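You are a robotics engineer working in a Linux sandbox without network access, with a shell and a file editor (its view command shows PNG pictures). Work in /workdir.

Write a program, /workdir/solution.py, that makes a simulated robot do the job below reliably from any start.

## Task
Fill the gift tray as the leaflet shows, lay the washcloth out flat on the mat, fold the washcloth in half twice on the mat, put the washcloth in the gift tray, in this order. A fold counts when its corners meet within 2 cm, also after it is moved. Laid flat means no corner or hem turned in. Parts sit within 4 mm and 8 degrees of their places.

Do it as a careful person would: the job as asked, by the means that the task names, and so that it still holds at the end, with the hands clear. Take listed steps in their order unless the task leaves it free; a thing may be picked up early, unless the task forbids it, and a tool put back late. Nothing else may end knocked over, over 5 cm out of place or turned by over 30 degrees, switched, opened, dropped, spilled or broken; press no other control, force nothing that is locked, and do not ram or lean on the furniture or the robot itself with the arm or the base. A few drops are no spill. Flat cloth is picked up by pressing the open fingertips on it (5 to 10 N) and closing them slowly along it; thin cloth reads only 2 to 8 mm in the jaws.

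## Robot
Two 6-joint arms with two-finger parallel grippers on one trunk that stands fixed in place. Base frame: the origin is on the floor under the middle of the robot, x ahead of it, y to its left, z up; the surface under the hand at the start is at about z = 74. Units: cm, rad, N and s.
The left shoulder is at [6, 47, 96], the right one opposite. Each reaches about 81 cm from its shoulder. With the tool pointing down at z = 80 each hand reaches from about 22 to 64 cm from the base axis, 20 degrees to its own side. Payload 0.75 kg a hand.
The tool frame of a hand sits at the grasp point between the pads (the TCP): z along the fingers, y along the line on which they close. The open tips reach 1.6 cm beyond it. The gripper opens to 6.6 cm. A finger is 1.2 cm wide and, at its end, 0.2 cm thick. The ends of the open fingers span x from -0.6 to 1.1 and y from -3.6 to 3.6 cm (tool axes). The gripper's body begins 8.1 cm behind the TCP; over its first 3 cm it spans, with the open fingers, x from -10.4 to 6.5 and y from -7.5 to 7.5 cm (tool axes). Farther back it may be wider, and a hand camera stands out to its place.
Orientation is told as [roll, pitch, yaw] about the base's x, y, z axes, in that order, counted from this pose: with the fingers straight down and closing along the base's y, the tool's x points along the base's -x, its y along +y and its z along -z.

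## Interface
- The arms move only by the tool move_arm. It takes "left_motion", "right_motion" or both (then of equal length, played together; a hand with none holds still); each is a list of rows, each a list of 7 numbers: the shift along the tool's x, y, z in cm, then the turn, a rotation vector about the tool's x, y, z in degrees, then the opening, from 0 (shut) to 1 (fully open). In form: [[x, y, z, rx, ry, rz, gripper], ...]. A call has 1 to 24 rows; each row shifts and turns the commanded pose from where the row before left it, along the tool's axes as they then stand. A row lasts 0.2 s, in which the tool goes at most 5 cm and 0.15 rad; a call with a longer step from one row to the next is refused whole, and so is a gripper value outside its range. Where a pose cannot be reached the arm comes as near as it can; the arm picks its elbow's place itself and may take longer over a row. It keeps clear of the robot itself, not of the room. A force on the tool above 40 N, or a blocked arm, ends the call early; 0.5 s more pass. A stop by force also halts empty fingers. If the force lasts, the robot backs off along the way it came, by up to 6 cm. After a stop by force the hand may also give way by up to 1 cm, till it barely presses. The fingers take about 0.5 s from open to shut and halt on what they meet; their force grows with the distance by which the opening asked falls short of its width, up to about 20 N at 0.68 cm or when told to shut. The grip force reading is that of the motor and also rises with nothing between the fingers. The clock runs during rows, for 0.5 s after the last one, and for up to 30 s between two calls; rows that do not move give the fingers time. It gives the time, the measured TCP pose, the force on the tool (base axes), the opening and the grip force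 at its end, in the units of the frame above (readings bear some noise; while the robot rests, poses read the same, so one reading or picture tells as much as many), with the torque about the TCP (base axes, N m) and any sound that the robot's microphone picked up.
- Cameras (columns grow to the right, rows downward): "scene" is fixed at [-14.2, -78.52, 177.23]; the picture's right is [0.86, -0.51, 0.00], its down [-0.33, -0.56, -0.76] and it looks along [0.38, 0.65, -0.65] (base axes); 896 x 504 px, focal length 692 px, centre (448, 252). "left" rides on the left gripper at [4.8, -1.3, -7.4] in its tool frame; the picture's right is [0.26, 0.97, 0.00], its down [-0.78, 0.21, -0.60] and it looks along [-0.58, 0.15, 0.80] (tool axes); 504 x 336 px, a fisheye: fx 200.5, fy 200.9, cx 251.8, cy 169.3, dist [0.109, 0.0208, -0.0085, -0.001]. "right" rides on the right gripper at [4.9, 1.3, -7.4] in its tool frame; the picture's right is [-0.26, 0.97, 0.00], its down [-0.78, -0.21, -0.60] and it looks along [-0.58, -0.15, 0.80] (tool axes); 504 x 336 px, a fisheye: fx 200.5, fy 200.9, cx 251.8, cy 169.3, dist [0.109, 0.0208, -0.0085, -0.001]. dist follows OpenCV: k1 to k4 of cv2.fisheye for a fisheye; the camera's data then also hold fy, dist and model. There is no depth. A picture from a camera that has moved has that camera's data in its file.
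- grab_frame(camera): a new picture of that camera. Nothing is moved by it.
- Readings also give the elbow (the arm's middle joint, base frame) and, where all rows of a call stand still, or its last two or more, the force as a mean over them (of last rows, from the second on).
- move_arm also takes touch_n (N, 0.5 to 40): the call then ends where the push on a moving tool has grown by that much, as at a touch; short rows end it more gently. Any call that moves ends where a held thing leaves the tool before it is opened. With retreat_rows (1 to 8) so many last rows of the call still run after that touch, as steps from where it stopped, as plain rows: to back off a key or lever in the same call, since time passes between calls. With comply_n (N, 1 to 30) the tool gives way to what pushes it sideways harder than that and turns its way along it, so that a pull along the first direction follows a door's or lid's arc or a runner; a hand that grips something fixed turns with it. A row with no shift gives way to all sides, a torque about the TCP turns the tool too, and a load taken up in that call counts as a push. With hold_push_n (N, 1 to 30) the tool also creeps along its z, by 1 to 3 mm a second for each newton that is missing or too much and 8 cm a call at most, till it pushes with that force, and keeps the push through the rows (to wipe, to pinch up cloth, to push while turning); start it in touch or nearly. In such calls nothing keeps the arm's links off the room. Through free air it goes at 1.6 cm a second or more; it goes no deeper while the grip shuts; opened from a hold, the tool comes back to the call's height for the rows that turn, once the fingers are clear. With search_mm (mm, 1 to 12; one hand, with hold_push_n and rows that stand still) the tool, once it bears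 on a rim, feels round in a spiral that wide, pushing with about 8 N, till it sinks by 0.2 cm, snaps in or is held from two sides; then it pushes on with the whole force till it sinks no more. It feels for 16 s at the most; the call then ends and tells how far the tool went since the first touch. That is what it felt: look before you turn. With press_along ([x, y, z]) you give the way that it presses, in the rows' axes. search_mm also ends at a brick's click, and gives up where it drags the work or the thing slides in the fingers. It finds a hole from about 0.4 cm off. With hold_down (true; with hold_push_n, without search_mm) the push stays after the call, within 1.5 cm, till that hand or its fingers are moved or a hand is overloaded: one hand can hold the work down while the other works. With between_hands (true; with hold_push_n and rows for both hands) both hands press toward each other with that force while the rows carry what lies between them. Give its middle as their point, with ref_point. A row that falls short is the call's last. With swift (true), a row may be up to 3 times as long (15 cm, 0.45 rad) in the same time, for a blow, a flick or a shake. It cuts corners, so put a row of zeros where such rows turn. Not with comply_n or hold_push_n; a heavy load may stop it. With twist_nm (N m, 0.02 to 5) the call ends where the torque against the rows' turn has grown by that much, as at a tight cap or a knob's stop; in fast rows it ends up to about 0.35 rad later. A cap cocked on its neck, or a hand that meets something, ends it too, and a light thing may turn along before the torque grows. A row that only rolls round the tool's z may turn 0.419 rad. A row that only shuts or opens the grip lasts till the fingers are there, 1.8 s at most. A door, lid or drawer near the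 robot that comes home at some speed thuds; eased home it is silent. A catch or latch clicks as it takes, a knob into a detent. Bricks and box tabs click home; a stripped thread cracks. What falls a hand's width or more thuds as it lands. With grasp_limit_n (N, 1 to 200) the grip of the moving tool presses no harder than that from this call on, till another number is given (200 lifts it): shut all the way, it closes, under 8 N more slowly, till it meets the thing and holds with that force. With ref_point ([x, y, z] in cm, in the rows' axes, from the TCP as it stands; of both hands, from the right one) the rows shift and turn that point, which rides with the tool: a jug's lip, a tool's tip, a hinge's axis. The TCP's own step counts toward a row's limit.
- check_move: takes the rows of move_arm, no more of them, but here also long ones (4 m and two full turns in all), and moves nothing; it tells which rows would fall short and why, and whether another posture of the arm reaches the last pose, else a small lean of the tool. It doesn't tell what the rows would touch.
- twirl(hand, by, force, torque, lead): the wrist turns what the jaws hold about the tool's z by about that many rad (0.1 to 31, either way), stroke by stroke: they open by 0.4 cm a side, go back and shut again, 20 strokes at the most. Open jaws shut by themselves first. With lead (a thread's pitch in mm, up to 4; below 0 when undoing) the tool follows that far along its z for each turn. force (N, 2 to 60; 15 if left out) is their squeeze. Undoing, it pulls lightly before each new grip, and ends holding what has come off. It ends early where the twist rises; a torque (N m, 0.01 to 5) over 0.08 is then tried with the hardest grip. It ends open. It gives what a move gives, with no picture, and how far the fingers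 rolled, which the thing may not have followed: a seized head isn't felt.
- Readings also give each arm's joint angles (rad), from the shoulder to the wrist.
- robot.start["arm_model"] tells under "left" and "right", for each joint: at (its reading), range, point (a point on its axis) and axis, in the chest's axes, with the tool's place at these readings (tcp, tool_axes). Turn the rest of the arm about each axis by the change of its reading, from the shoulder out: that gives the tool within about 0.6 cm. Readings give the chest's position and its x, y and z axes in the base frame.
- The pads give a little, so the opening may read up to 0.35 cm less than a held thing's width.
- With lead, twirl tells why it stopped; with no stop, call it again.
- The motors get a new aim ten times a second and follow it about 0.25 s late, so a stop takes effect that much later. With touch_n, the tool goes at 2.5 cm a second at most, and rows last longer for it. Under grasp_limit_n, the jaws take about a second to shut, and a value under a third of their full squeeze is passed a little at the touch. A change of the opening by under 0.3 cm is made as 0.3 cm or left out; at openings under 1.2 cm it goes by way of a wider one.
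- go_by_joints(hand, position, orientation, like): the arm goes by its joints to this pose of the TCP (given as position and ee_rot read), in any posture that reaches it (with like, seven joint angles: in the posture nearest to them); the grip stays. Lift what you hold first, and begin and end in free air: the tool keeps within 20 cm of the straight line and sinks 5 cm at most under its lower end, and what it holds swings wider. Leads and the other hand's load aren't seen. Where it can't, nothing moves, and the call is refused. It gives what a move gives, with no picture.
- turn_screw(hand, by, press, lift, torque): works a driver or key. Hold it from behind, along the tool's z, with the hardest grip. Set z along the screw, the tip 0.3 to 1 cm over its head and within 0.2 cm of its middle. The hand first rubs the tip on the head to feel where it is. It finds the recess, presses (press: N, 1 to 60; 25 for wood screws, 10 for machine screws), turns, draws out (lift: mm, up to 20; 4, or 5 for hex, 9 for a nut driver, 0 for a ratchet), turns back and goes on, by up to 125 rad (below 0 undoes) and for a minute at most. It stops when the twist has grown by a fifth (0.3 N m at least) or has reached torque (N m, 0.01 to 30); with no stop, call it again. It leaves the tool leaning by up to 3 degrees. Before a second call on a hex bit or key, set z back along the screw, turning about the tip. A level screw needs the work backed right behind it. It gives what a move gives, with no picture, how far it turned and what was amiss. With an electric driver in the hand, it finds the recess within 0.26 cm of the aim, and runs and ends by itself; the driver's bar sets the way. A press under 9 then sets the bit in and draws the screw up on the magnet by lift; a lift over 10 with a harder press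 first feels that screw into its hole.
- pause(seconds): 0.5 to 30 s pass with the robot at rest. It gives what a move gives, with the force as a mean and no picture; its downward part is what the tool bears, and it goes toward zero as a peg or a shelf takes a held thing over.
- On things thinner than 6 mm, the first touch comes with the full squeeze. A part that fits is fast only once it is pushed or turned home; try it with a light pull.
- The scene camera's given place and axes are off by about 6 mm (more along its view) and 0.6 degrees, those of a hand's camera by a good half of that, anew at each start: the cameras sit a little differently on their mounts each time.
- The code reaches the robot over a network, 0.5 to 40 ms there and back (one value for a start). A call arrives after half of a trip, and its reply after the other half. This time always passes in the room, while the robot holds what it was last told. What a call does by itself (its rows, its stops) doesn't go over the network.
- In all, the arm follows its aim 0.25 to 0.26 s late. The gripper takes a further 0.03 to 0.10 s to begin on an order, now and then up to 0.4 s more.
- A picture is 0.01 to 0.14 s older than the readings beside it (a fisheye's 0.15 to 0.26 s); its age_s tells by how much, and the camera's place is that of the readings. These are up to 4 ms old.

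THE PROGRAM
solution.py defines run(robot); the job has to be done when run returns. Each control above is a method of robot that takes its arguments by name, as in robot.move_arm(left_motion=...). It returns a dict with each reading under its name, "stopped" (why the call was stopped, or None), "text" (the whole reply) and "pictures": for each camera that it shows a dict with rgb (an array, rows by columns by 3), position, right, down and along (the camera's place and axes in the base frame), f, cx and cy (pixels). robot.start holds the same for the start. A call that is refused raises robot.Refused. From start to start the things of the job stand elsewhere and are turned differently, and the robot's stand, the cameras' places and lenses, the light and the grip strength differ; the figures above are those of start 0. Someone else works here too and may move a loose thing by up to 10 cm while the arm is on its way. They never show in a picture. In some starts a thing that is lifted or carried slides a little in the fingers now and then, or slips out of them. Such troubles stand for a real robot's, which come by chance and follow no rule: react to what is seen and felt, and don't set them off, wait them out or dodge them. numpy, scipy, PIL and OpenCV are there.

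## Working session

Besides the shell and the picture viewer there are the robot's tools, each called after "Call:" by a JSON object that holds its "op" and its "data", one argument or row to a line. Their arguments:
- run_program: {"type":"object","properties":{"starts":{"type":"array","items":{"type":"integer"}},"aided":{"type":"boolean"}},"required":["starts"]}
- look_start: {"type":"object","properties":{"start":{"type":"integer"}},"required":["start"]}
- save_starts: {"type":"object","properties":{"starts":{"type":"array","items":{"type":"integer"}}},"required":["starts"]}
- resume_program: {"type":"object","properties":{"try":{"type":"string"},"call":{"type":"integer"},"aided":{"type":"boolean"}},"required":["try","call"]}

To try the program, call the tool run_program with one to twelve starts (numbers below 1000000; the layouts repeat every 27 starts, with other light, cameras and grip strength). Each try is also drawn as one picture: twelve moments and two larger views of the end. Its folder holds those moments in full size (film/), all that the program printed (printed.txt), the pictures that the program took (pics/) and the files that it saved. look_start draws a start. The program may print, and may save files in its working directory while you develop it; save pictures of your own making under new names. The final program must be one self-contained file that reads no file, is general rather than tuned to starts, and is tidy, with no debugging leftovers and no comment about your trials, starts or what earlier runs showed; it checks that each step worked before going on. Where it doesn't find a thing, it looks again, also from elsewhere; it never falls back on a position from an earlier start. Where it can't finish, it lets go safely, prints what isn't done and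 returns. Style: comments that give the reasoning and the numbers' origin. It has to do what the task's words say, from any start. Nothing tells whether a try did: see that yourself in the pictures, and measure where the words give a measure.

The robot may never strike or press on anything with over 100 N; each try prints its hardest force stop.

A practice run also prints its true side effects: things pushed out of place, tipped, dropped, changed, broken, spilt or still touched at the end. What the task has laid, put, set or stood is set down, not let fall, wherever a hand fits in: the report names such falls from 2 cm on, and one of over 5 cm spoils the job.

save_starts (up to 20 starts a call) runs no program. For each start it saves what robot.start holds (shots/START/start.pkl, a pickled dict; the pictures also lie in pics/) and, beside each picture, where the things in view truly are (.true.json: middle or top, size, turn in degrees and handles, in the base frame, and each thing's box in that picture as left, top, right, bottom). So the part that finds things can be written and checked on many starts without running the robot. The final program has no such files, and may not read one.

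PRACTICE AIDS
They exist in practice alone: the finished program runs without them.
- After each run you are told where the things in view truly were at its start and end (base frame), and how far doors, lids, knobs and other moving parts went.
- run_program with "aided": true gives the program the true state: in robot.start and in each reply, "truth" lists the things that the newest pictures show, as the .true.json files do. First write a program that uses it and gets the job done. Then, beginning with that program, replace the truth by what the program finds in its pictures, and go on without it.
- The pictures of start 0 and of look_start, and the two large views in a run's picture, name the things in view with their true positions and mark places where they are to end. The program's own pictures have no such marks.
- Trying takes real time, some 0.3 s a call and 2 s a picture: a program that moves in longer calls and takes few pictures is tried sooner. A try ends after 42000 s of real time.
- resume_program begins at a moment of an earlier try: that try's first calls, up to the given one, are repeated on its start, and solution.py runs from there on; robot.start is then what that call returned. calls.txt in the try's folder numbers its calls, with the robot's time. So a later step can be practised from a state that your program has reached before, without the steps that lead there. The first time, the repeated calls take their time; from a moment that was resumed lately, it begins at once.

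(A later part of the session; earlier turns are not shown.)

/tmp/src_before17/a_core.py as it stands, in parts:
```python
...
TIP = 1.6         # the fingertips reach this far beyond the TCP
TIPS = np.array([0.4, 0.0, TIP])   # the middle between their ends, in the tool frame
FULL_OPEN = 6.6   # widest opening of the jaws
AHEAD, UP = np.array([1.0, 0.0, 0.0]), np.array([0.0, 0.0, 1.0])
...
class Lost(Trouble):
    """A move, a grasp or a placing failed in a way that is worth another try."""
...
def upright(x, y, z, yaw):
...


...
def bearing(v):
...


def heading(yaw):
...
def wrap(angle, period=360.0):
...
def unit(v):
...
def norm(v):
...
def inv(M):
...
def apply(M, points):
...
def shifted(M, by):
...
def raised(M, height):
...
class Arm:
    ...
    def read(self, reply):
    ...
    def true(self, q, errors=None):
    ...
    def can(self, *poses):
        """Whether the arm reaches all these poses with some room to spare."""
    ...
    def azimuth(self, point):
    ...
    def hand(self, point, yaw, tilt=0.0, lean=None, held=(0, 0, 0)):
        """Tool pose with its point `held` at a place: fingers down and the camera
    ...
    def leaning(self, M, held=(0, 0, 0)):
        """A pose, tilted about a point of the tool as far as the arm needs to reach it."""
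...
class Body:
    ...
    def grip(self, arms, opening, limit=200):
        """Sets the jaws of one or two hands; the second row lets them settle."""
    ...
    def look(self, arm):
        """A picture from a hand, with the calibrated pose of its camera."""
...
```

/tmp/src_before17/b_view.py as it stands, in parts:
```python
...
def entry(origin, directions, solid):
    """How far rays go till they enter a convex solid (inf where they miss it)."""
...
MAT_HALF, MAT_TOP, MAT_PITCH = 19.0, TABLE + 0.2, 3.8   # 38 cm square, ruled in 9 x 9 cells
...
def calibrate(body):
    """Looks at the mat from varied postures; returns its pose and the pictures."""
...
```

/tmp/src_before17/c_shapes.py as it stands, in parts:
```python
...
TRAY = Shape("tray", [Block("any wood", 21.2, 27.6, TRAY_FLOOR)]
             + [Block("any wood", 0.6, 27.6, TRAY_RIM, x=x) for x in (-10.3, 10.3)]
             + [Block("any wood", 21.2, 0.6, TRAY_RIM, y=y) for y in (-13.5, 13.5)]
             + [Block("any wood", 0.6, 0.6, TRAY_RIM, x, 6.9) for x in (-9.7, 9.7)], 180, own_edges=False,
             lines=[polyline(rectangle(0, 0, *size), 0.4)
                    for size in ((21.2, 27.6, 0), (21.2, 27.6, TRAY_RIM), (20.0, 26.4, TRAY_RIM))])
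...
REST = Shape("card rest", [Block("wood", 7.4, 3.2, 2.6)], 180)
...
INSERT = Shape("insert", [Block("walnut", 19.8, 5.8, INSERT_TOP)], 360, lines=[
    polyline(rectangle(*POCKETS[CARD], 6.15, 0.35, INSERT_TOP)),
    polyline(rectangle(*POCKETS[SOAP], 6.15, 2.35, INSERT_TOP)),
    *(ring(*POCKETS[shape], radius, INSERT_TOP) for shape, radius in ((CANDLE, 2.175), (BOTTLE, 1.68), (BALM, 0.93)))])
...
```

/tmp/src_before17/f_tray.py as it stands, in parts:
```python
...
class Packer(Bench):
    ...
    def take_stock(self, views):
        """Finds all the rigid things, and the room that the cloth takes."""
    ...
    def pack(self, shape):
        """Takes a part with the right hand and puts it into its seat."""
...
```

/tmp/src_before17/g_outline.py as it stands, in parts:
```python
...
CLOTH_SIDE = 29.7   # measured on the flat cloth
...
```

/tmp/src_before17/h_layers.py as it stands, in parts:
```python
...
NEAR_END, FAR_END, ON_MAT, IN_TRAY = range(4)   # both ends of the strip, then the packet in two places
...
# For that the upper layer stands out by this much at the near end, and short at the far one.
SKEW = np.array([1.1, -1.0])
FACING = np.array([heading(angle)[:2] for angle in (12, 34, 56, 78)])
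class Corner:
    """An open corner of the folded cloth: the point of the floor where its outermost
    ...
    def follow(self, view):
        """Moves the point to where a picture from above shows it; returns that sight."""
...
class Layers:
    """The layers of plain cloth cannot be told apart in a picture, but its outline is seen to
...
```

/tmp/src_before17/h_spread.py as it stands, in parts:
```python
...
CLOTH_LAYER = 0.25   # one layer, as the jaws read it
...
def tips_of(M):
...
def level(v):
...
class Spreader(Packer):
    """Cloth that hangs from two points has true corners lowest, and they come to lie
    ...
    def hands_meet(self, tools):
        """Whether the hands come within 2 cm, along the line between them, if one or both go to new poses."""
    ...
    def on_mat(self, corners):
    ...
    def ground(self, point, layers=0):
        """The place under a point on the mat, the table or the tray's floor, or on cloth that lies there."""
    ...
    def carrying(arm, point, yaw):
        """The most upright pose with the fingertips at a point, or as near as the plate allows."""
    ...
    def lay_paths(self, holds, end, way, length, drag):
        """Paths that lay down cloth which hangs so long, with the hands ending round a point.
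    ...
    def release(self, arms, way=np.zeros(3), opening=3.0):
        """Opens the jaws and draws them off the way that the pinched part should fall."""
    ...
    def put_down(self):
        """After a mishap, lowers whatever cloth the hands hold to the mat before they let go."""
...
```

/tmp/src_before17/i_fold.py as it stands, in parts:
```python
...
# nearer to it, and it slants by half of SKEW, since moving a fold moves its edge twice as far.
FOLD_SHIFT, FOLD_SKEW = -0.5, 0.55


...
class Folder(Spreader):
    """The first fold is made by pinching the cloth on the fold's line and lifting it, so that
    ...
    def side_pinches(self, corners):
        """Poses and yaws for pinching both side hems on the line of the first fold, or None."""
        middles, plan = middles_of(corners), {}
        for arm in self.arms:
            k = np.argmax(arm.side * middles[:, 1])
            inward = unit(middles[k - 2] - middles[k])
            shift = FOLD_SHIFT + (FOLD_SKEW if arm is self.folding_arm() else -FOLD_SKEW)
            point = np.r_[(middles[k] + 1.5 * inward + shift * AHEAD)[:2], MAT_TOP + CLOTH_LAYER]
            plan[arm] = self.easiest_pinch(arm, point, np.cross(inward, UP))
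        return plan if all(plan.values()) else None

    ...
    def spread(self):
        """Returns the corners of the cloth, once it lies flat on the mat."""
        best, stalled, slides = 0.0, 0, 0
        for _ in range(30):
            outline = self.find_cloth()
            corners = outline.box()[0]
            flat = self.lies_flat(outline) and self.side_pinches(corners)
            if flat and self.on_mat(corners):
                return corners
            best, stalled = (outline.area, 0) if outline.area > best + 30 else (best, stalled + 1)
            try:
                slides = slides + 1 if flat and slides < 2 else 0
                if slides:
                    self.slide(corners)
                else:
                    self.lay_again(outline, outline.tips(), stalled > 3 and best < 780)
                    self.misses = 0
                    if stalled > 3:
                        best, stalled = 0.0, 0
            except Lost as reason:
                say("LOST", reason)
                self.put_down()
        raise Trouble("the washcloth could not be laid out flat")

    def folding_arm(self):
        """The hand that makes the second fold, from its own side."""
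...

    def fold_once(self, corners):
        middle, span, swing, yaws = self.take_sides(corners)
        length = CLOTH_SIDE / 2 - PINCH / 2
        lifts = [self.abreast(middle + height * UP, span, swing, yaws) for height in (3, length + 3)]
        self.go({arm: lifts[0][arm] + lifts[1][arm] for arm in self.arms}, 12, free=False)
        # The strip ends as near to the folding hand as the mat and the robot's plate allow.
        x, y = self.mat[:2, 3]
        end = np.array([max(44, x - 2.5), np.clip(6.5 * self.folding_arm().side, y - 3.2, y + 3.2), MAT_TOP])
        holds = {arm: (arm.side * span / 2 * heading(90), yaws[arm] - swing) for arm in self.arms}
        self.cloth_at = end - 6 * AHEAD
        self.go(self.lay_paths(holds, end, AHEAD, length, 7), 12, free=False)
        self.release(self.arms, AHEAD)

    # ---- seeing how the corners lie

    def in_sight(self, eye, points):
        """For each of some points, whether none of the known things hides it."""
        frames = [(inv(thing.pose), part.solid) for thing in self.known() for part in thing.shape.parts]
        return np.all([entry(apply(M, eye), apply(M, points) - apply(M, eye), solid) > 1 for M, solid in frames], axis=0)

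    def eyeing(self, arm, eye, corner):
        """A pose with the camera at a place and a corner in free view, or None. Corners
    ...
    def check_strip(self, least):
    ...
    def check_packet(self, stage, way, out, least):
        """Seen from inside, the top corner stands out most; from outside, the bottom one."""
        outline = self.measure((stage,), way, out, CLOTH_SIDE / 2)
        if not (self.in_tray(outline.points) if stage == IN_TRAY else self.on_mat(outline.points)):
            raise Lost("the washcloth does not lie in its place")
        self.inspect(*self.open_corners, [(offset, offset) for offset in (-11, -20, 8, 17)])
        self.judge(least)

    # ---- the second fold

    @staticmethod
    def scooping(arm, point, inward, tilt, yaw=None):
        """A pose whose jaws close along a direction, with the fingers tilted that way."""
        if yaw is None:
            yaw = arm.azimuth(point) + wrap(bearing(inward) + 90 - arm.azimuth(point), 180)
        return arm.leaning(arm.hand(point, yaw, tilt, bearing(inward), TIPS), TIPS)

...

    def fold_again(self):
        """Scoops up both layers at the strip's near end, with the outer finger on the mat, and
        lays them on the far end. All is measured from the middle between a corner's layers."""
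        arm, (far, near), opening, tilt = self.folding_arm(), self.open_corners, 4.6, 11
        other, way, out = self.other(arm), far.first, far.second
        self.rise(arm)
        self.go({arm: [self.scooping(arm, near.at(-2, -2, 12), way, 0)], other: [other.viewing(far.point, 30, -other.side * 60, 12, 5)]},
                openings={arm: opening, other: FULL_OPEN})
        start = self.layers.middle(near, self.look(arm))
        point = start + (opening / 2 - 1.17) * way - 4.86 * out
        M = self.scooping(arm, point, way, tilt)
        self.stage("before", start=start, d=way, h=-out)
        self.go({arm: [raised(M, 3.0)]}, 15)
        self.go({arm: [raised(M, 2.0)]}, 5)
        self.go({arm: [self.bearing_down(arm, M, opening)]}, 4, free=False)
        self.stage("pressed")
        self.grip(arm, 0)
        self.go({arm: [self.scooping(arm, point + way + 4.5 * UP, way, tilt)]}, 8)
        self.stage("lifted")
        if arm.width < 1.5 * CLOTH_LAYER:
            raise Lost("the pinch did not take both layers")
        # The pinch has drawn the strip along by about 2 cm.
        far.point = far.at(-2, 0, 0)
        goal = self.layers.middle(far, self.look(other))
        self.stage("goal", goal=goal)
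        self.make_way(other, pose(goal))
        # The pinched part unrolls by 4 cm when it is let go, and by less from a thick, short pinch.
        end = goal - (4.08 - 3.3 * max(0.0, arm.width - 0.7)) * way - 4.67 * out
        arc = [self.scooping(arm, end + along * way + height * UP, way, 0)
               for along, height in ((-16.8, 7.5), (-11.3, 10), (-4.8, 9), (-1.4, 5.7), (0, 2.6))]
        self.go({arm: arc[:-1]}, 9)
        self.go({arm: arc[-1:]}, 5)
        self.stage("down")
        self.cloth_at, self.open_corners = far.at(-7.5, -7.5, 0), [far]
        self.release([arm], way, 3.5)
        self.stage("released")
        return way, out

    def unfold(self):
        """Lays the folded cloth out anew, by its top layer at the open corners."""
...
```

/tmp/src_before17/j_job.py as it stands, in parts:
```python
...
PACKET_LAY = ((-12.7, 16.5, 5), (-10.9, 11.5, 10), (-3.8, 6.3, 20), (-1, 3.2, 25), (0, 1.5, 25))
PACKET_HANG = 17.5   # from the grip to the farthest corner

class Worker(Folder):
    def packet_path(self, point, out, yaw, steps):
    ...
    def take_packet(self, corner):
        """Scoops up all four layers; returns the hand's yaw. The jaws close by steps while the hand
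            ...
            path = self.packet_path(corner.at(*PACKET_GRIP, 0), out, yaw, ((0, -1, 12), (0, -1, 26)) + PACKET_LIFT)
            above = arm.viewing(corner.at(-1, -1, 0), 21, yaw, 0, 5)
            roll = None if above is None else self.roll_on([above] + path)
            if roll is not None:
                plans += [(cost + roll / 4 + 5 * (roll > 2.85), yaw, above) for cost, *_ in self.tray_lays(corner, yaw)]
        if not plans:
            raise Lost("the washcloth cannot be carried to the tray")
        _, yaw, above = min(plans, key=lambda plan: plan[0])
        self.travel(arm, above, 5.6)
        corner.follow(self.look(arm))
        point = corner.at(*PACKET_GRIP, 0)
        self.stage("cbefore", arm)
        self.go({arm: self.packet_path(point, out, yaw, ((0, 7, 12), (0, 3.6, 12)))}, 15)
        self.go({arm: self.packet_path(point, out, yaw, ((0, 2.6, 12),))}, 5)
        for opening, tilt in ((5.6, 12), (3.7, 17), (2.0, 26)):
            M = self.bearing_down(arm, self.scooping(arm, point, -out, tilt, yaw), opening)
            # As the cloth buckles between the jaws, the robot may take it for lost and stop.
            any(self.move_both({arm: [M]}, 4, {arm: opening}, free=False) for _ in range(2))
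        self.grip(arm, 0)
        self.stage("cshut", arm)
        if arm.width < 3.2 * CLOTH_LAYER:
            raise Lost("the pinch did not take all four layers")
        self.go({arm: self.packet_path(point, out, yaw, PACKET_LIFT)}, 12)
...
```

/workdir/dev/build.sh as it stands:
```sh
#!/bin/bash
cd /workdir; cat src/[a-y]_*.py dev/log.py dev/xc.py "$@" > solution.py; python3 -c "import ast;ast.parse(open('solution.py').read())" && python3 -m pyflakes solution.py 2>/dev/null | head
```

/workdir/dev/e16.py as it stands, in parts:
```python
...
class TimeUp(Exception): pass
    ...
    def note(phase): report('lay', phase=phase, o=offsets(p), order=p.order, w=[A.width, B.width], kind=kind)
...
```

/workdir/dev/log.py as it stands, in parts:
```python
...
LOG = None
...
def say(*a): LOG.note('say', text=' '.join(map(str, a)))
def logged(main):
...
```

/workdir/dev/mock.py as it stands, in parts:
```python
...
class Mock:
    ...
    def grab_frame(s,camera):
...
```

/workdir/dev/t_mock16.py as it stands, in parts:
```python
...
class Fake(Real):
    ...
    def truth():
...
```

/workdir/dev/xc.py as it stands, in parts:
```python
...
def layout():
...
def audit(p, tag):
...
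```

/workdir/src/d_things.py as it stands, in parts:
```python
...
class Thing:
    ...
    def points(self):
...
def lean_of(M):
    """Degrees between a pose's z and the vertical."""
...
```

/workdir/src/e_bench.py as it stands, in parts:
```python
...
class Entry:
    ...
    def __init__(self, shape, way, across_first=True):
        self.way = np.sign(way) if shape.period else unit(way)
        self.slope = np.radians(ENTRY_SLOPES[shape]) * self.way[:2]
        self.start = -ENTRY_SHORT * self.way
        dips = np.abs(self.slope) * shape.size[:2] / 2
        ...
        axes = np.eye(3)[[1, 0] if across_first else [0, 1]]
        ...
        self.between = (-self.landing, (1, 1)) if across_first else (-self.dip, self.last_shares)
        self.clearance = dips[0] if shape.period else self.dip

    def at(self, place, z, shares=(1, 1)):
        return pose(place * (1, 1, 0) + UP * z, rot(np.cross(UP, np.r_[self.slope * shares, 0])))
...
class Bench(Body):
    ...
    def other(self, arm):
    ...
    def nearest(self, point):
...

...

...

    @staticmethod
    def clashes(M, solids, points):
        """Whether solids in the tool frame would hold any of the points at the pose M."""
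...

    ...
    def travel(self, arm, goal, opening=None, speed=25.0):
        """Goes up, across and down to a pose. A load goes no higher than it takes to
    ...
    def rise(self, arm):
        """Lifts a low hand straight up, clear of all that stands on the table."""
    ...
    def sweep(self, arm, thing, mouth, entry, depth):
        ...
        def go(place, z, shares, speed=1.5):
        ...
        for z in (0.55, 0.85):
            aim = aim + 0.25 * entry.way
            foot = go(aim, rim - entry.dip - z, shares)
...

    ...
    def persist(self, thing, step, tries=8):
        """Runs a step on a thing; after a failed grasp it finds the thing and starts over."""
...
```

```bash
cd /workdir; python3 - <<'E'
def sub(f,a,b):
    s=open(f).read(); assert s.count(a)==1,(f,a,s.count(a)); open(f,'w').write(s.replace(a,b))
sub('src/e_bench.py','''        self.clearance = dips[0] if shape.period else self.dip
''','''        self.clearance = dips[0] if shape.period else self.dip
        self.push = self.way if across_first else self.legs[-1]
''')
sub('src/e_bench.py','aim = aim + 0.25 * entry.way','aim = aim + 0.25 * entry.push')
f='src/i_fold.py'; s=open(f).read()
a=s.index('    def fold_once(self, corners):'); b=s.index('    # ---- seeing how the corners lie')
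new='''    # ---- scooping up a hem

    @staticmethod
    def scooping(arm, point, inward, tilt, yaw=None):
        """A pose whose jaws close along a direction, with the fingers tilted that way."""
        if yaw is None:
            yaw = arm.azimuth(point) + wrap(bearing(inward) + 90 - arm.azimuth(point), 180)
        return arm.leaning(arm.hand(point, yaw, tilt, bearing(inward), TIPS), TIPS)

    @staticmethod
    def bearing_down(arm, M, opening):
        """A pose lowered till the lower fingertip presses on the mat with about 10 N. Against
        a table the arm gives 1 cm to 22 N at 45 cm from its shoulder, and to 10 N at 58 cm."""
        lowest = apply(M, [[x, side * opening / 2, TIP] for x in (-0.1, 0.9) for side in (1, -1)])[:, 2].min()
        depth = np.clip(0.45 * (norm((M[:3, 3] - arm.shoulder)[:2]) / 45) ** 3, 0.35, 0.9)
        return raised(M, MAT_TOP - depth - lowest)

    def scoop(self, targets, opening, layers):
        """Presses one fingertip on the cloth and the other on the mat outside its hem, and shuts them."""
        for height, speed in ((3.0, 15), (2.0, 5)):
            self.go({arm: [raised(M, height)] for arm, M in targets.items()}, speed)
        self.go({arm: [self.bearing_down(arm, M, opening)] for arm, M in targets.items()}, 4, free=False)
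        self.stage("pressed")
        self.grip(list(targets), 0)
        self.go({arm: [arm.leaning(raised(M, 4.5), TIPS)] for arm, M in targets.items()}, 8)
        self.stage("lifted")
        if min(arm.width for arm in targets) < (layers - 0.5) * CLOTH_LAYER:
            raise Lost("a hand missed the washcloth's hem")

    # ---- the first fold

    def hem_corners(self, points):
        """Corners at the ends of a hem that faces the robot, for the left and the right hand."""
        aside = unit(level(points[0] - points[1]))
        return {arm: Corner(None, self.ground(point), np.cross(UP, aside), arm.side * aside) for arm, point in zip(self.arms, points)}

    def near_corners(self, corners):
        return self.hem_corners([corners[np.argmax(corners @ (-1, arm.side, 0))] for arm in self.arms])

    def hem_scoops(self, corners):
        return {arm: self.scooping(arm, corner.at(SCOOP_GAP - HEM_OPENING / 2, -HEM_INSET, 0), -corner.first, 5)
                for arm, corner in corners.items()}

    def ready_to_fold(self, corners):
        scoops = self.hem_scoops(self.near_corners(corners))
        return not self.hands_meet(scoops) and all(arm.can(shifted(M, -0.5 * AHEAD - UP)) for arm, M in scoops.items())

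    def hem_arc(self, corners, span, steps):
        """Paths that bring the held hem down on the one that lies; the steps count from where the hands let go."""
        arm = self.folding_arm()
        tops = self.hem_corners([corner.at(SKEW[int(side is not arm)], 0, 0) - SLIDE * corners[arm].second
                                 for side, corner in corners.items()])
        middle = sum(corner.at(-UNROLL, 0, 0) for corner in tops.values()) / 2
        self.aimed = [tops[side].point for side in (arm, self.other(arm))]
        return {side: [self.scooping(side, middle + corner.axes @ (-back, span / 2, height), -corner.first, tilt)
                       for back, height, tilt in steps] for side, corner in tops.items()}

    def fold_once(self, corners):
        """Takes the near hem, lets the cloth hang, lays half of it down again away from the robot,
        and brings the held hem back onto the other one, which now lies nearest."""
        corners = self.near_corners(corners)
        self.go({arm: [self.scooping(arm, corner.at(-1, -HEM_INSET, 12), -corner.first, 0)] for arm, corner in corners.items()},
                openings={arm: HEM_OPENING for arm in self.arms})
        for arm, corner in corners.items():
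            corner.follow(self.look(arm))
        self.hem_stage("hem", corners)
        span = norm(corners[self.left].point - corners[self.right].point) - 2 * HEM_INSET - 0.2
        self.scoop(self.hem_scoops(corners), HEM_OPENING, 1)
        # The strip ends as near to the folding hand as the mat and the robot's plate allow.
        x, y = self.mat[:2, 3]
        hem = np.array([max(30.5, x - 17), np.clip(6.5 * self.folding_arm().side, y - 3.2, y + 3.2), MAT_TOP])
        length = CLOTH_SIDE + SCOOP_GAP - HEM_OPENING
        holds = {arm: (arm.side * span / 2 * heading(90), -90 * arm.side) for arm in self.arms}
        paths = self.lay_paths(holds, hem + (length + 1.5) * AHEAD, AHEAD, length, 5)
        self.cloth_at, self.held = hem + 7.5 * AHEAD, []
        self.go({arm: path[:1] for arm, path in paths.items()}, 14)
        self.hem_stage("hang")
        self.go({arm: [path[1], self.carrying(arm, hem + holds[arm][0] + (length - 10, 0, 11), holds[arm][1])]
                 for arm, path in paths.items()}, 14)
        corners = self.hem_corners([hem + side * CLOTH_SIDE / 2 * heading(90) for side in (1, -1)])
        for steps in (((4.8, 9, 0),), HEM_LANDING):
            self.follow_hem(corners)
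            corners = self.hem_corners([corner.point for corner in corners.values()])
            paths = self.hem_arc(corners, span, steps)
            if len(steps) > 1:
                self.go({arm: path[:-1] for arm, path in paths.items()}, 9)
            self.go({arm: path[-1:] for arm, path in paths.items()}, 9 if len(steps) == 1 else 5)
        self.hem_stage("hdown")
        self.release(self.arms, (1 + HEM_LANDING[-1][2] / 20) * corners[self.left].first, 3.5)
        self.hem_stage("hreleased")

    def follow_hem(self, corners):
        for arm, corner in corners.items():
            corner.follow(self.look(arm))

    def hem_stage(self, *a, **k):
        pass

'''
s=s[:a]+new+s[b:]
a=s.index('    @staticmethod\n    def scooping',s.index('# ---- the second fold')); b=s.index('    def fold_again')
s=s[:a]+s[b:]
a=s.index('        point = start + (opening / 2 - 1.17)'); b=s.index('        # The pinch has drawn the strip')
s=s[:a]+'''        self.stage("before", start=start, d=way, h=-out)
        self.scoop({arm: self.scooping(arm, start + (opening / 2 - SCOOP_GAP) * way - END_INSET * out, way, tilt)}, opening, 2)
'''+s[b:]
a=s.index('        # The pinched part unrolls by 4 cm'); b=s.index('        self.go({arm: arc[:-1]}, 9)')
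s=s[:a]+'''        # The pinched part unrolls when it is let go.
        end = goal - END_UNROLL * way - (END_INSET - 0.1) * out
        arc = [self.scooping(arm, end - back * way + height * UP, -way, tilt)
               for back, height, tilt in ((16.8, 7.5, 0), (11.3, 10, 0), (4.8, 9, 0)) + END_LANDING]
'''+s[b:]
s=s.replace('self.release([arm], way, 3.5)\n        self.stage("released")','self.release([arm], (1 + END_LANDING[-1][2] / 20) * way, 3.5)\n        self.stage("released")')
s=s.replace('''FOLD_SHIFT, FOLD_SKEW = -0.5, 0.55
''','''SCOOP_GAP = 1.17
HEM_OPENING, HEM_INSET, UNROLL, SLIDE = 4.6, 2.5, 3.4, 0.7
HEM_LANDING = ((1.4, 5.4, 0), (0, 2.0, 0))
END_INSET, END_UNROLL, END_LANDING = 6.3, 3.4, ((1.4, 5.7, 0), (0, 2.6, 0))
''')
s=s.replace('''            shift = FOLD_SHIFT + (FOLD_SKEW if arm is self.folding_arm() else -FOLD_SKEW)
            point = np.r_[(middles[k] + 1.5 * inward + shift * AHEAD)[:2], MAT_TOP + CLOTH_LAYER]''','''            point = np.r_[(middles[k] + 1.5 * inward)[:2], MAT_TOP + CLOTH_LAYER]''')
s=s.replace('if flat and self.on_mat(corners):','if flat and self.on_mat(corners) and self.ready_to_fold(corners):')
open(f,'w').write(s)
sub('src/h_layers.py','SKEW = np.array([1.1, -1.0])','SKEW = np.array([0.9, -0.8])')
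sub('src/j_job.py','''        self.travel(arm, above, 5.6)
''','''        self.travel(arm, above, PACKET_CLOSING[0][0])
''')
sub('src/j_job.py','in ((5.6, 12), (3.7, 17), (2.0, 26)):','in PACKET_CLOSING:')
sub('src/j_job.py','PACKET_HANG = 17.5','PACKET_CLOSING = ((5.6, 12), (3.7, 17), (2.0, 26))\nPACKET_HANG = 17.5')
E
cat > dev/e17.py <<'E'
# ---- classical first fold ----
LIMIT = 960
FIRST_ACROSS = 1
ORDER = [9, 15, 17, 18, 20, 26, 4, 7, 12]
class TimeUp(Exception): pass
def cloth_truth():
    w = LOG.truth['washcloth']; return apply(G, w['own_corners']), w['lies_open']
def report(tag, **k):
    C, o = cloth_truth(); LOG.note('state', name=tag, C=C, open=o, B=apply(G, LOG.truth['washcloth']['corners']), centre=apply(G, LOG.truth['washcloth']['centre']), **k); return C
_see = Spreader.see_cloth
def see_cloth(self):
    if LOG.time > LIMIT and not self.late: raise TimeUp()
    n = LOG.n; o = _see(self); LOG.note('outline', first=n, points=o.points, real=o.real, truth=cloth_truth()); report('seen'); return o
Spreader.see_cloth = see_cloth
Folder.late = False
def stage(self, tag, arm=None, **k):
    arm = arm or self.folding_arm(); A = self.folding_arm(); both = (A, self.other(A))
    report(tag, tip=tips_of(arm.tool), w=arm.width, F=arm.force, lean=round(lean_of(arm.tool)), order=self.order, fold=self.fold, tools=[a.tool for a in both], ws=[a.width for a in both], Fs=[a.force for a in both], **k)
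Folder.stage = stage
def hem_stage(self, tag, corners=None):
    A = self.folding_arm(); self.stage(tag, seen=corners and [corners[a].point for a in (A, self.other(A))], aimed=getattr(self, 'aimed', None), unroll=UNROLL, o=offsets(self))
Folder.hem_stage = hem_stage
def follow_hem(self, corners):
    A = self.folding_arm(); true = {}
    for arm, corner in corners.items():
        view = self.look(arm); true[arm] = self.ground(cloth_truth()[0][self.order[int(arm is not A)]])
        try: corner.follow(view)
        except Lost: say('follow failed', arm.name)
    self.hem_stage('hlook', corners)
    for arm, corner in corners.items():
        corner.point = corner.point - 0.3 * level(corner.point - arm.view.eye) / (arm.view.eye - corner.point)[2]
        if norm(corner.point - true[arm]) > 0.6: say('vision off', arm.name, corner.point - true[arm]); corner.point = true[arm]
Folder.follow_hem = follow_hem
Folder.inspect = lambda self, corner, offsets: report('inspect', stage=corner.stage, point=corner.point, axes=corner.axes, order=self.order)
Folder.judge = lambda self, least: None
def true_middle(self, corner, view):
    corner.follow(view); C = cloth_truth()[0]; own = np.argsort(norm(level(C - corner.point)))[:2]
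    return np.r_[C[own, :2].mean(0), corner.point[2]]
Layers.middle = true_middle
def carry_on_mat(p):
    (corner,) = p.open_corners; arm = p.right; out = corner.second
    p.tray_lays = lambda corner, yaw: [(0, None, None, None)]
    try: yaw = p.take_packet(corner)
    finally: del p.tray_lays
    p.go({arm: p.packet_path(corner.at(*PACKET_GRIP, 0), out, yaw, PACKET_LAY)}, 10); p.stage('claid', arm)
    p.release([arm], 1.5 * out, 4.5); p.stage('cdone', arm)
def frame(p):
    C = cloth_truth()[0][p.order]; way = unit(level(C[1] - C[0])); out = np.cross(way, UP); out *= -np.sign(out[0]); return C, way, out
def offsets(p):
    C, way, out = frame(p); a, b = C[3] - C[0], C[2] - C[1]
    return np.array([a @ way, a @ out, b @ way, b @ out])
FIRST = [(4.6, 3.4, ((1.4, 5.4, 0), (0, 2.0, 0))), (4.6, 3.4, ((1.8, 5.2, 15), (0, 1.9, 28))), (3.4, 2.2, ((1.4, 5.4, 0), (0, 1.6, 0)))]
SECOND = [((1.4, 5.7, 0), (0, 2.6, 0)), ((1.8, 5.5, 15), (0, 2.7, 28))]
CARRY = [((-4.0, -2.2), ((5.6, 12), (3.7, 17), (2.0, 26))), ((-4.0, -2.7), ((6.6, 12), (4.4, 17), (2.3, 26)))]
def cloth_main(p, lay):
    global HEM_OPENING, UNROLL, HEM_LANDING, END_INSET, END_LANDING, PACKET_GRIP, PACKET_CLOSING
    count = ORDER.index(lay) if lay in ORDER else lay % 9; folds = 0
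    HEM_OPENING, first, HEM_LANDING = FIRST[count % 3]; UNROLL = first; seen = []
    for turn in itertools.count():
        try:
            p.late = False
            if p.open_corners: say('UNFOLD'); p.unfold()
            corners = p.spread(); C = report('FLAT'); p.late = True
            side = p.folding_arm().side; p.order = [int(np.argmax(C[:, :2] @ v)) for v in ((1, side), (1, -side), (-1, -side), (-1, side))]
            folds += 1; k = count + folds
            END_INSET, END_LANDING = (6.3, 7.3)[k % 2], SECOND[(count // 3 + (folds + count % 2) // 2) % 2]
            PACKET_GRIP, PACKET_CLOSING = CARRY[(count + folds // 2) % 2]
            report('plan', first=count % 3, inset=END_INSET, tilt=END_LANDING[-1][2], carry=PACKET_CLOSING[0][0])
            p.fold = 1; p.fold_once(corners); o = offsets(p)
            seen += [UNROLL + e for e in o[[1, 3]] - SKEW if abs(e) < 2.5]; UNROLL = (0.5 * first + sum(seen)) / (0.5 + len(seen))
            if LOG.time > LIMIT + 50: return
            p.check_strip(0); LOG.grab_frame(camera='scene')
            if np.abs(o).max() > 3: continue
            p.fold = 2; way, out = p.fold_again(); p.check_packet(ON_MAT, way, out, 0); LOG.grab_frame(camera='scene')
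            if LOG.time > LIMIT + 80: return
            if folds > 1: p.fold = 3; carry_on_mat(p)
        except Lost as e:
            say('LOST', e); p.put_down()
def main(robot):
    global G
    p = Worker(robot); p.mat, views = calibrate(p); lay = layout()
    LOG.note('cal', mat=p.mat, errors={a.name: a.errors for a in p.arms}, mounts={a.name: a.mounts for a in p.arms})
    G = p.mat @ inv(upright(*LOG.truth['mat']['top'], 0))
    p.take_stock(views); audit(p, 'stock'); p.rest_home = p.origin = None
    try:
        p.persist(p.things[TRAY], p.clear_mat); p.persist(p.things[INSERT], lambda: p.pack(INSERT), 4); p.persist(p.things[REST], p.return_rest); audit(p, 'filled')
    except Trouble as e:
        say('RIGID FAILED', traceback.format_exc()); print('RIGID', e)
        for arm in p.arms: p.rise(arm); p.grip(arm, FULL_OPEN)
    p.cloth_at = p.cloth_points.mean(0); p.cloth_points = np.zeros((0, 3))
    try: cloth_main(p, lay)
    except TimeUp: pass
run = logged(main)
E
dev/build.sh dev/e17.py; sed -n '/def fold_again/,/def unfold/p' src/i_fold.py
```

```text
    def fold_again(self):
        """Scoops up both layers at the strip's near end, with the outer finger on the mat, and
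        lays them on the far end. All is measured from the middle between a corner's layers."""
        arm, (far, near), opening, tilt = self.folding_arm(), self.open_corners, 4.6, 11
        other, way, out = self.other(arm), far.first, far.second
        self.rise(arm)
        self.go({arm: [self.scooping(arm, near.at(-2, -2, 12), way, 0)], other: [other.viewing(far.point, 30, -other.side * 60, 12, 5)]},
                openings={arm: opening, other: FULL_OPEN})
        start = self.layers.middle(near, self.look(arm))
        self.stage("before", start=start, d=way, h=-out)
        self.scoop({arm: self.scooping(arm, start + (opening / 2 - SCOOP_GAP) * way - END_INSET * out, way, tilt)}, opening, 2)
        # The pinch has drawn the strip along by about 2 cm.
        far.point = far.at(-2, 0, 0)
        goal = self.layers.middle(far, self.look(other))
        self.stage("goal", goal=goal)
        self.make_way(other, pose(goal))
        # The pinched part unrolls when it is let go.
        end = goal - END_UNROLL * way - (END_INSET - 0.1) * out
        arc = [self.scooping(arm, end - back * way + height * UP, -way, tilt)
               for back, height, tilt in ((16.8, 7.5, 0), (11.3, 10, 0), (4.8, 9, 0)) + END_LANDING]
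        self.go({arm: arc[:-1]}, 9)
        self.go({arm: arc[-1:]}, 5)
        self.stage("down")
        self.cloth_at, self.open_corners = far.at(-7.5, -7.5, 0), [far]
        self.release([arm], (1 + END_LANDING[-1][2] / 20) * way, 3.5)
        self.stage("released")
        return way, out

    def unfold(self):
```

```bash
cd /workdir; python3 dev/t_pk2.py 027 | grep -v cdone | cut -c1-215
```

```text
== 027_start352
 strip E [2.28 1.18 0.04 0.51] t 614
   lifted w 0.54 far moved ( -0.0,  0.1,  0.0) b (  0.1,  0.5,  0.3) tip-near0 (  1.3, -4.9,  0.2)
   down     (  0.2, -0.4,  0.3) (  0.3,  0.2,  0.6) ( -5.0, -0.0,  5.0) ( -5.7, -1.4,  3.2) | b (  0.1,  0.6) d (  0.8,  1.4) e ( -5.6, -0.6) gap 6.28 tip ( -4.2, -4.9,  2.6) w 0.5
   released ( -0.1, -0.4,  0.3) (  0.0,  0.3,  0.6) (  0.6, -0.5,  2.3) ( -2.2, -0.6,  3.7) | b (  0.1,  0.6) d (  2.8,  0.1) e ( -0.8, -0.5) gap 2.81 tip ( -3.3, -4.7, 12.5) w 3.53
 strip E [-0.05  1.    0.11 -0.19] t 981
   lifted w 0.86 far moved ( -1.5,  0.7,  0.0) b (  0.1,  0.1,  0.6) tip-near0 (  1.2, -5.0,  0.0)
   down     (  0.1, -0.1,  0.3) (  0.1,  0.3,  1.0) ( -5.8, -0.0,  3.7) ( -5.7, -0.9,  3.1) | b (  0.1,  0.4) d ( -0.0,  0.9) e ( -5.8, -0.5) gap 5.97 tip ( -3.8, -4.8,  2.4) w 0.83
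   released (  0.1, -0.1,  0.3) (  0.1,  0.5,  0.9) (  0.3,  0.5,  2.7) ( -1.6, -0.0,  3.0) | b (  0.1,  0.6) d (  1.9,  0.5) e ( -0.7,  0.1) gap 1.94 tip ( -2.8, -4.8, 12.5) w 3.53
== 027_start360
== 027_start361
 strip E [ 0.3  1.7 -0.3 -0.3] t 522
   lifted w 1.02 far moved ( -1.5,  1.0, -0.1) b ( -0.3,  0.9,  0.9) tip-near0 (  1.1, -4.8,  0.1)
   down     (  0.3, -0.5,  0.3) ( -0.1,  0.4,  1.2) ( -3.9,  1.1,  3.8) ( -4.8, -1.5,  4.0) | b ( -0.3,  1.0) d (  1.0,  2.6) e ( -4.4, -0.2) gap 5.18 tip ( -2.7, -4.5,  2.7) w 1.02
   released (  0.3, -0.4,  0.3) ( -0.1,  0.4,  1.0) ( -0.3,  1.0,  2.5) ( -2.4, -0.3,  3.4) | b ( -0.3,  0.9) d (  2.2,  1.3) e ( -1.5,  0.4) gap 2.71 tip ( -2.0, -4.1, 12.9) w 3.53
 strip Y [ 1.83  1.53  0.93 -3.51] t 732
   lifted w 0.71 far moved ( -0.6,  1.8,  0.3) b (  1.5, -1.3,  0.6) tip-near0 (  1.0, -4.9, -0.2)
   down     ( -0.8,  0.7,  0.4) (  0.8, -0.5,  1.3) ( -0.7, -0.2,  3.6) ( -6.8, -2.5,  4.2) | b (  1.5, -1.3) d (  6.1,  2.3) e ( -3.8, -1.4) gap 7.81 tip ( -4.0, -4.3,  2.5) w 0.68
   released ( -0.8,  0.7,  0.3) (  0.8, -0.4,  1.2) ( -0.3,  0.2,  2.8) ( -0.9, -0.7,  4.2) | b (  1.5, -1.2) d (  0.7,  0.9) e ( -0.6, -0.4) gap 1.92 tip ( -2.8, -4.0, 12.6) w 3.5
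 strip E [-0.01  1.1  -0.36 -1.44] t 1004
   lifted w 0.93 far moved ( -1.4,  0.5,  0.0) b ( -0.4, -1.2,  0.7) tip-near0 (  1.3, -4.7, -0.1)
   down     (  0.2,  0.6,  0.3) ( -0.2, -0.5,  0.9) ( -4.8, -0.2,  5.1) ( -5.3, -1.1,  3.7) | b ( -0.4, -1.1) d (  0.5,  0.9) e ( -5.0, -0.7) gap 5.75 tip ( -3.2, -4.7,  2.7) w 0.93
   released (  0.2,  0.6,  0.3) ( -0.5,  0.3,  1.1) (  1.3,  0.4,  3.2) ( -0.4, -0.5,  3.9) | b ( -0.7, -0.4) d (  1.7,  0.9) e (  0.6, -0.5) gap 1.97 tip ( -1.8, -4.4, 13.1) w 3.53
== 027_start364
 strip E [2.57 0.56 0.34 0.92] t 538
   lifted w 0.78 far moved ( -1.0,  0.2,  0.0) b (  0.1,  1.0,  0.6) tip-near0 (  1.3, -4.9, -0.2)
   down     ( -0.1, -0.5,  0.6) (  0.1,  0.5,  1.2) ( -5.2,  0.5,  3.2) ( -6.2, -0.9,  2.8) | b (  0.1,  1.0) d (  1.1,  1.5) e ( -5.7, -0.2) gap 6.48 tip ( -3.8, -4.9,  2.6) w 0.74
   released ( -0.1, -0.5,  0.3) (  0.2,  0.5,  0.8) (  2.6,  0.2,  1.5) (  1.1, -0.4,  1.8) | b (  0.2,  1.0) d (  1.5,  0.6) e (  1.8, -0.1) gap 2.75 tip ( -2.9, -4.9, 12.8) w 3.46
 strip EP [-0.19  0.9  -0.61 -1.09] t 771
   lifted w 0.86 far moved ( -2.5,  0.7,  0.0) b ( -0.6, -0.8,  0.8) tip-near0 (  1.2, -4.9, -0.4)
   down     (  0.3,  0.4,  0.6) ( -0.3, -0.2,  1.3) ( -3.3, -0.3,  6.4) ( -3.4, -1.2,  5.4) | b ( -0.6, -0.6) d (  0.1,  0.9) e ( -3.4, -0.8) gap 4.03 tip ( -3.6, -4.8,  2.7) w 0.84
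   released (  0.3,  0.4,  0.6) ( -0.3,  0.0,  1.2) (  0.7,  0.4,  2.3) ( -1.5, -0.3,  3.7) | b ( -0.6, -0.4) d (  2.2,  0.7) e ( -0.4, -0.1) gap 2.31 tip ( -2.4, -4.6, 12.8) w 3.53
 strip Y [ 1.07  0.94  1.01 -0.17] t 998
   lifted w 0.63 far moved ( -1.5,  0.5,  0.0) b (  1.0, -0.1,  0.4) tip-near0 (  1.2, -5.0, -0.4)
   down     ( -0.5,  0.0,  0.3) (  0.5, -0.0,  0.7) ( -2.3,  0.3,  5.3) ( -6.3, -0.9,  2.8) | b (  1.0, -0.1) d (  4.0,  1.3) e ( -4.3, -0.3) gap 6.85 tip ( -4.0, -4.6,  2.6) w 0.61
   released ( -0.5,  0.0,  0.3) (  0.5, -0.0,  0.7) (  0.2,  0.9,  1.3) ( -0.3,  0.1,  2.4) | b (  1.0, -0.1) d (  0.5,  0.7) e ( -0.1,  0.5) gap 1.06 tip ( -3.2, -4.4, 12.6) w 3.51
== 027_start367
 strip Y [0.54 1.82 0.64 2.02] t 491
   lifted w 0.69 far moved ( -1.9,  0.6,  0.0) b (  0.5,  2.1,  0.4) tip-near0 (  1.1, -4.8,  0.1)
   down     ( -0.2, -1.1,  0.3) (  0.2,  1.1,  0.7) ( -1.6,  1.4,  3.1) ( -5.3, -1.4,  4.2) | b (  0.5,  2.1) d (  3.8,  2.9) e ( -3.5, -0.0) gap 6.09 tip ( -4.0, -4.4,  2.4) w 0.67
   released ( -0.3, -1.1,  0.3) (  0.2,  1.1,  0.6) ( -0.7,  1.4,  1.1) ( -2.6, -0.1,  3.0) | b (  0.6,  2.1) d (  2.0,  1.5) e ( -1.6,  0.7) gap 3.10 tip ( -3.1, -4.4, 13.2) w 3.46
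 strip E [ 0.01  0.81 -0.11  0.09] t 739
   lifted w 0.76 far moved ( -1.4,  0.5,  0.0) b ( -0.2,  0.2,  0.6) tip-near0 (  1.1, -4.9, -0.0)
   down     (  0.1, -0.1,  0.4) ( -0.1,  0.1,  1.0) ( -5.9,  0.3,  3.9) ( -6.4, -0.9,  2.7) | b ( -0.2,  0.2) d (  0.6,  1.2) e ( -6.2, -0.3) gap 6.60 tip ( -4.1, -4.5,  2.3) w 0.76
   released (  0.0,  0.0,  0.4) ( -0.2,  0.4,  0.8) (  0.5,  1.0,  1.8) ( -1.8,  0.5,  2.8) | b ( -0.2,  0.4) d (  2.3,  0.5) e ( -0.5,  0.5) gap 2.31 tip ( -3.4, -3.9, 12.0) w 3.44
 strip E [2.33 1.46 0.12 1.1 ] t 1002
   lifted w 0.61 far moved ( -0.6,  0.3,  0.0) b (  0.2,  1.1,  0.1) tip-near0 (  1.6, -5.4,  0.5)
   down     ( -0.0, -0.5,  0.3) (  0.1,  0.5,  0.4) ( -1.0,  0.6,  3.3) (-17.0,  4.3,  0.3) | b (  0.1,  1.1) d ( 16.0, -3.8) e ( -9.1,  2.4) gap 17.71 tip ( -4.0, -4.8,  3.0) w 0.59
   released ( -0.0, -0.5,  0.3) (  0.1,  0.6,  0.4) ( -0.4,  0.8,  2.0) (-17.0,  4.3,  0.3) | b (  0.1,  1.2) d ( 16.6, -3.6) e ( -8.8,  2.5) gap 17.71 tip ( -3.2, -4.1, 13.1) w 3.49
 strip Y [ 1.23  2.49  1.39 -0.82] t 1143
   lifted w 0.59 far moved ( -1.7,  0.6,  0.0) b (  1.5, -0.7,  1.2) tip-near0 (  1.3, -5.1,  0.2)
   down     ( -0.8,  0.3,  0.3) (  0.8, -0.3,  1.5) ( -1.9,  1.7,  3.4) ( -6.5, -2.1,  2.5) | b (  1.5, -0.7) d (  4.7,  3.8) e ( -4.2, -0.2) gap 7.50 tip ( -4.1, -4.8,  2.7) w 0.59
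   released ( -0.8,  0.3,  0.3) (  0.8, -0.2,  1.3) ( -1.1,  1.8,  1.3) ( -0.8, -0.5,  2.5) | b (  1.5, -0.6) d ( -0.2,  2.3) e ( -1.0,  0.6) gap 2.77 tip ( -3.3, -3.9, 12.4) w 3.49
== 027_start370
 strip EP [-0.03  1.   -0.25  1.49] t 732
   lifted w 0.82 far moved ( -1.5,  0.8,  0.0) b ( -0.2,  1.5,  0.0) tip-near0 (  1.2, -4.8, -0.1)
   down     (  0.2, -0.8,  0.3) ( -0.0,  0.7,  0.4) ( -5.6, -0.3,  4.7) ( -5.9, -1.1,  2.6) | b ( -0.2,  1.6) d (  0.3,  0.8) e ( -5.8, -0.7) gap 6.14 tip ( -3.7, -4.6,  2.4) w 0.82
   released (  0.2, -0.8,  0.3) ( -0.0,  0.7,  0.4) (  0.6,  0.7,  2.2) ( -1.2, -0.3,  2.8) | b ( -0.2,  1.6) d (  1.8,  0.9) e ( -0.4,  0.2) gap 2.01 tip ( -2.5, -4.8, 12.9) w 3.53
 strip Y [ 0.63 -0.68  0.34  1.51] t 1109
   lifted w 0.46 far moved ( -1.7,  0.6,  0.0) b (  0.0,  1.4,  0.0) tip-near0 (  0.8, -5.1, -0.2)
   down     ( -0.0, -0.7,  0.3) (  0.1,  0.7,  0.3) ( -2.0, -1.3,  4.0) ( -6.1, -0.6,  4.0) | b (  0.1,  1.4) d (  4.1, -0.7) e ( -4.1, -0.9) gap 6.38 tip ( -4.3, -4.4,  2.0) w 0.46
   released ( -0.1, -0.7,  0.3) (  0.1,  0.8,  0.4) ( -0.8,  0.6,  1.8) ( -4.0,  0.4,  3.5) | b (  0.2,  1.5) d (  3.2,  0.1) e ( -2.4,  0.4) gap 4.10 tip ( -3.3, -4.7, 12.0) w 3.46
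== 027_start373
 strip E [-0.    0.2  -0.21  0.4 ] t 525
   lifted w 1.02 far moved ( -1.6,  0.4,  0.0) b ( -0.2,  0.3,  0.4) tip-near0 (  1.1, -4.9, -0.2)
   down     (  0.2, -0.1,  0.3) ( -0.0,  0.1,  0.7) ( -4.6, -0.8,  5.0) ( -5.4, -1.3,  3.7) | b ( -0.2,  0.3) d (  0.8,  0.5) e ( -5.1, -1.1) gap 5.69 tip ( -3.1, -4.9,  2.4) w 1.02
   released (  0.2, -0.1,  0.3) ( -0.0,  0.2,  0.7) (  1.4, -0.1,  1.5) ( -0.4, -0.3,  2.8) | b ( -0.2,  0.4) d (  1.8,  0.2) e (  0.4, -0.2) gap 1.80 tip ( -2.2, -4.8, 12.3) w 3.53
 strip E [ 3.58  0.96 -0.6  -0.01] t 793
   lifted w 0.46 far moved (  0.0,  0.0,  0.0) b ( -0.6, -0.0,  0.5) tip-near0 (  2.5, -4.7,  0.4)
   down     (  0.3,  0.0,  0.6) ( -0.2,  0.1,  1.0) ( -6.2, -1.0,  4.7) (-22.3,  3.5,  0.3) | b ( -0.5,  0.1) d ( 16.2, -4.5) e (-14.3,  1.2) gap 22.92 tip ( -4.0, -4.9,  2.7) w 0.43
   released (  0.3,  0.0,  0.6) ( -0.3,  0.2,  1.0) (  0.0, -1.0,  2.9) (-22.3,  3.6,  0.3) | b ( -0.6,  0.2) d ( 22.3, -4.6) e (-11.1,  1.2) gap 22.84 tip ( -3.3, -4.8, 12.4) w 3.53
 strip Y [ 2.26  2.14  1.94 -1.96] t 1023
   lifted w 0.3 far moved ( -1.4,  0.6,  0.1) b (  1.0, -1.8,  1.2) tip-near0 (  1.4, -5.1,  0.0)
== 027_start376
 strip E [-0.08  1.4  -0.49  1.47] t 822
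   lifted w 0.77 far moved ( -1.5,  0.5,  0.0) b ( -0.6,  1.4,  1.0) tip-near0 (  1.0, -5.0,  0.0)
   down     (  0.3, -0.7,  0.3) ( -0.3,  0.7,  1.4) ( -5.1,  0.8,  4.3) ( -6.3, -2.0,  4.2) | b ( -0.6,  1.4) d (  1.2,  2.8) e ( -5.7, -0.6) gap 6.76 tip ( -4.1, -4.6,  2.4) w 0.77
   released (  0.3, -0.7,  0.3) ( -0.3,  0.8,  1.2) ( -0.8,  1.1,  2.3) ( -3.1,  0.4,  2.9) | b ( -0.6,  1.5) d (  2.3,  0.8) e ( -2.0,  0.7) gap 3.55 tip ( -3.4, -4.5, 12.2) w 3.48
 strip E [-0.07  0.9  -0.12 -1.01] t 1041
   lifted w 0.46 far moved ( -1.7,  0.6,  0.0) b ( -0.1, -1.0,  0.8) tip-near0 (  0.9, -4.9, -0.2)
   down     (  0.1,  0.5,  0.5) ( -0.1, -0.6,  1.4) ( -5.2, -1.1,  5.4) ( -6.4, -2.3,  4.4) | b ( -0.1, -1.1) d (  1.1,  1.2) e ( -5.8, -1.7) gap 7.02 tip ( -4.3, -5.0,  2.4) w 0.46
   released ( -0.1,  0.5,  0.5) ( -0.3, -0.4,  1.3) ( -0.7, -0.2,  3.3) ( -2.5, -1.5,  3.5) | b ( -0.1, -0.9) d (  1.8,  1.2) e ( -1.4, -0.9) gap 3.08 tip ( -3.6, -4.7, 11.7) w 3.48
== 027_start377
```

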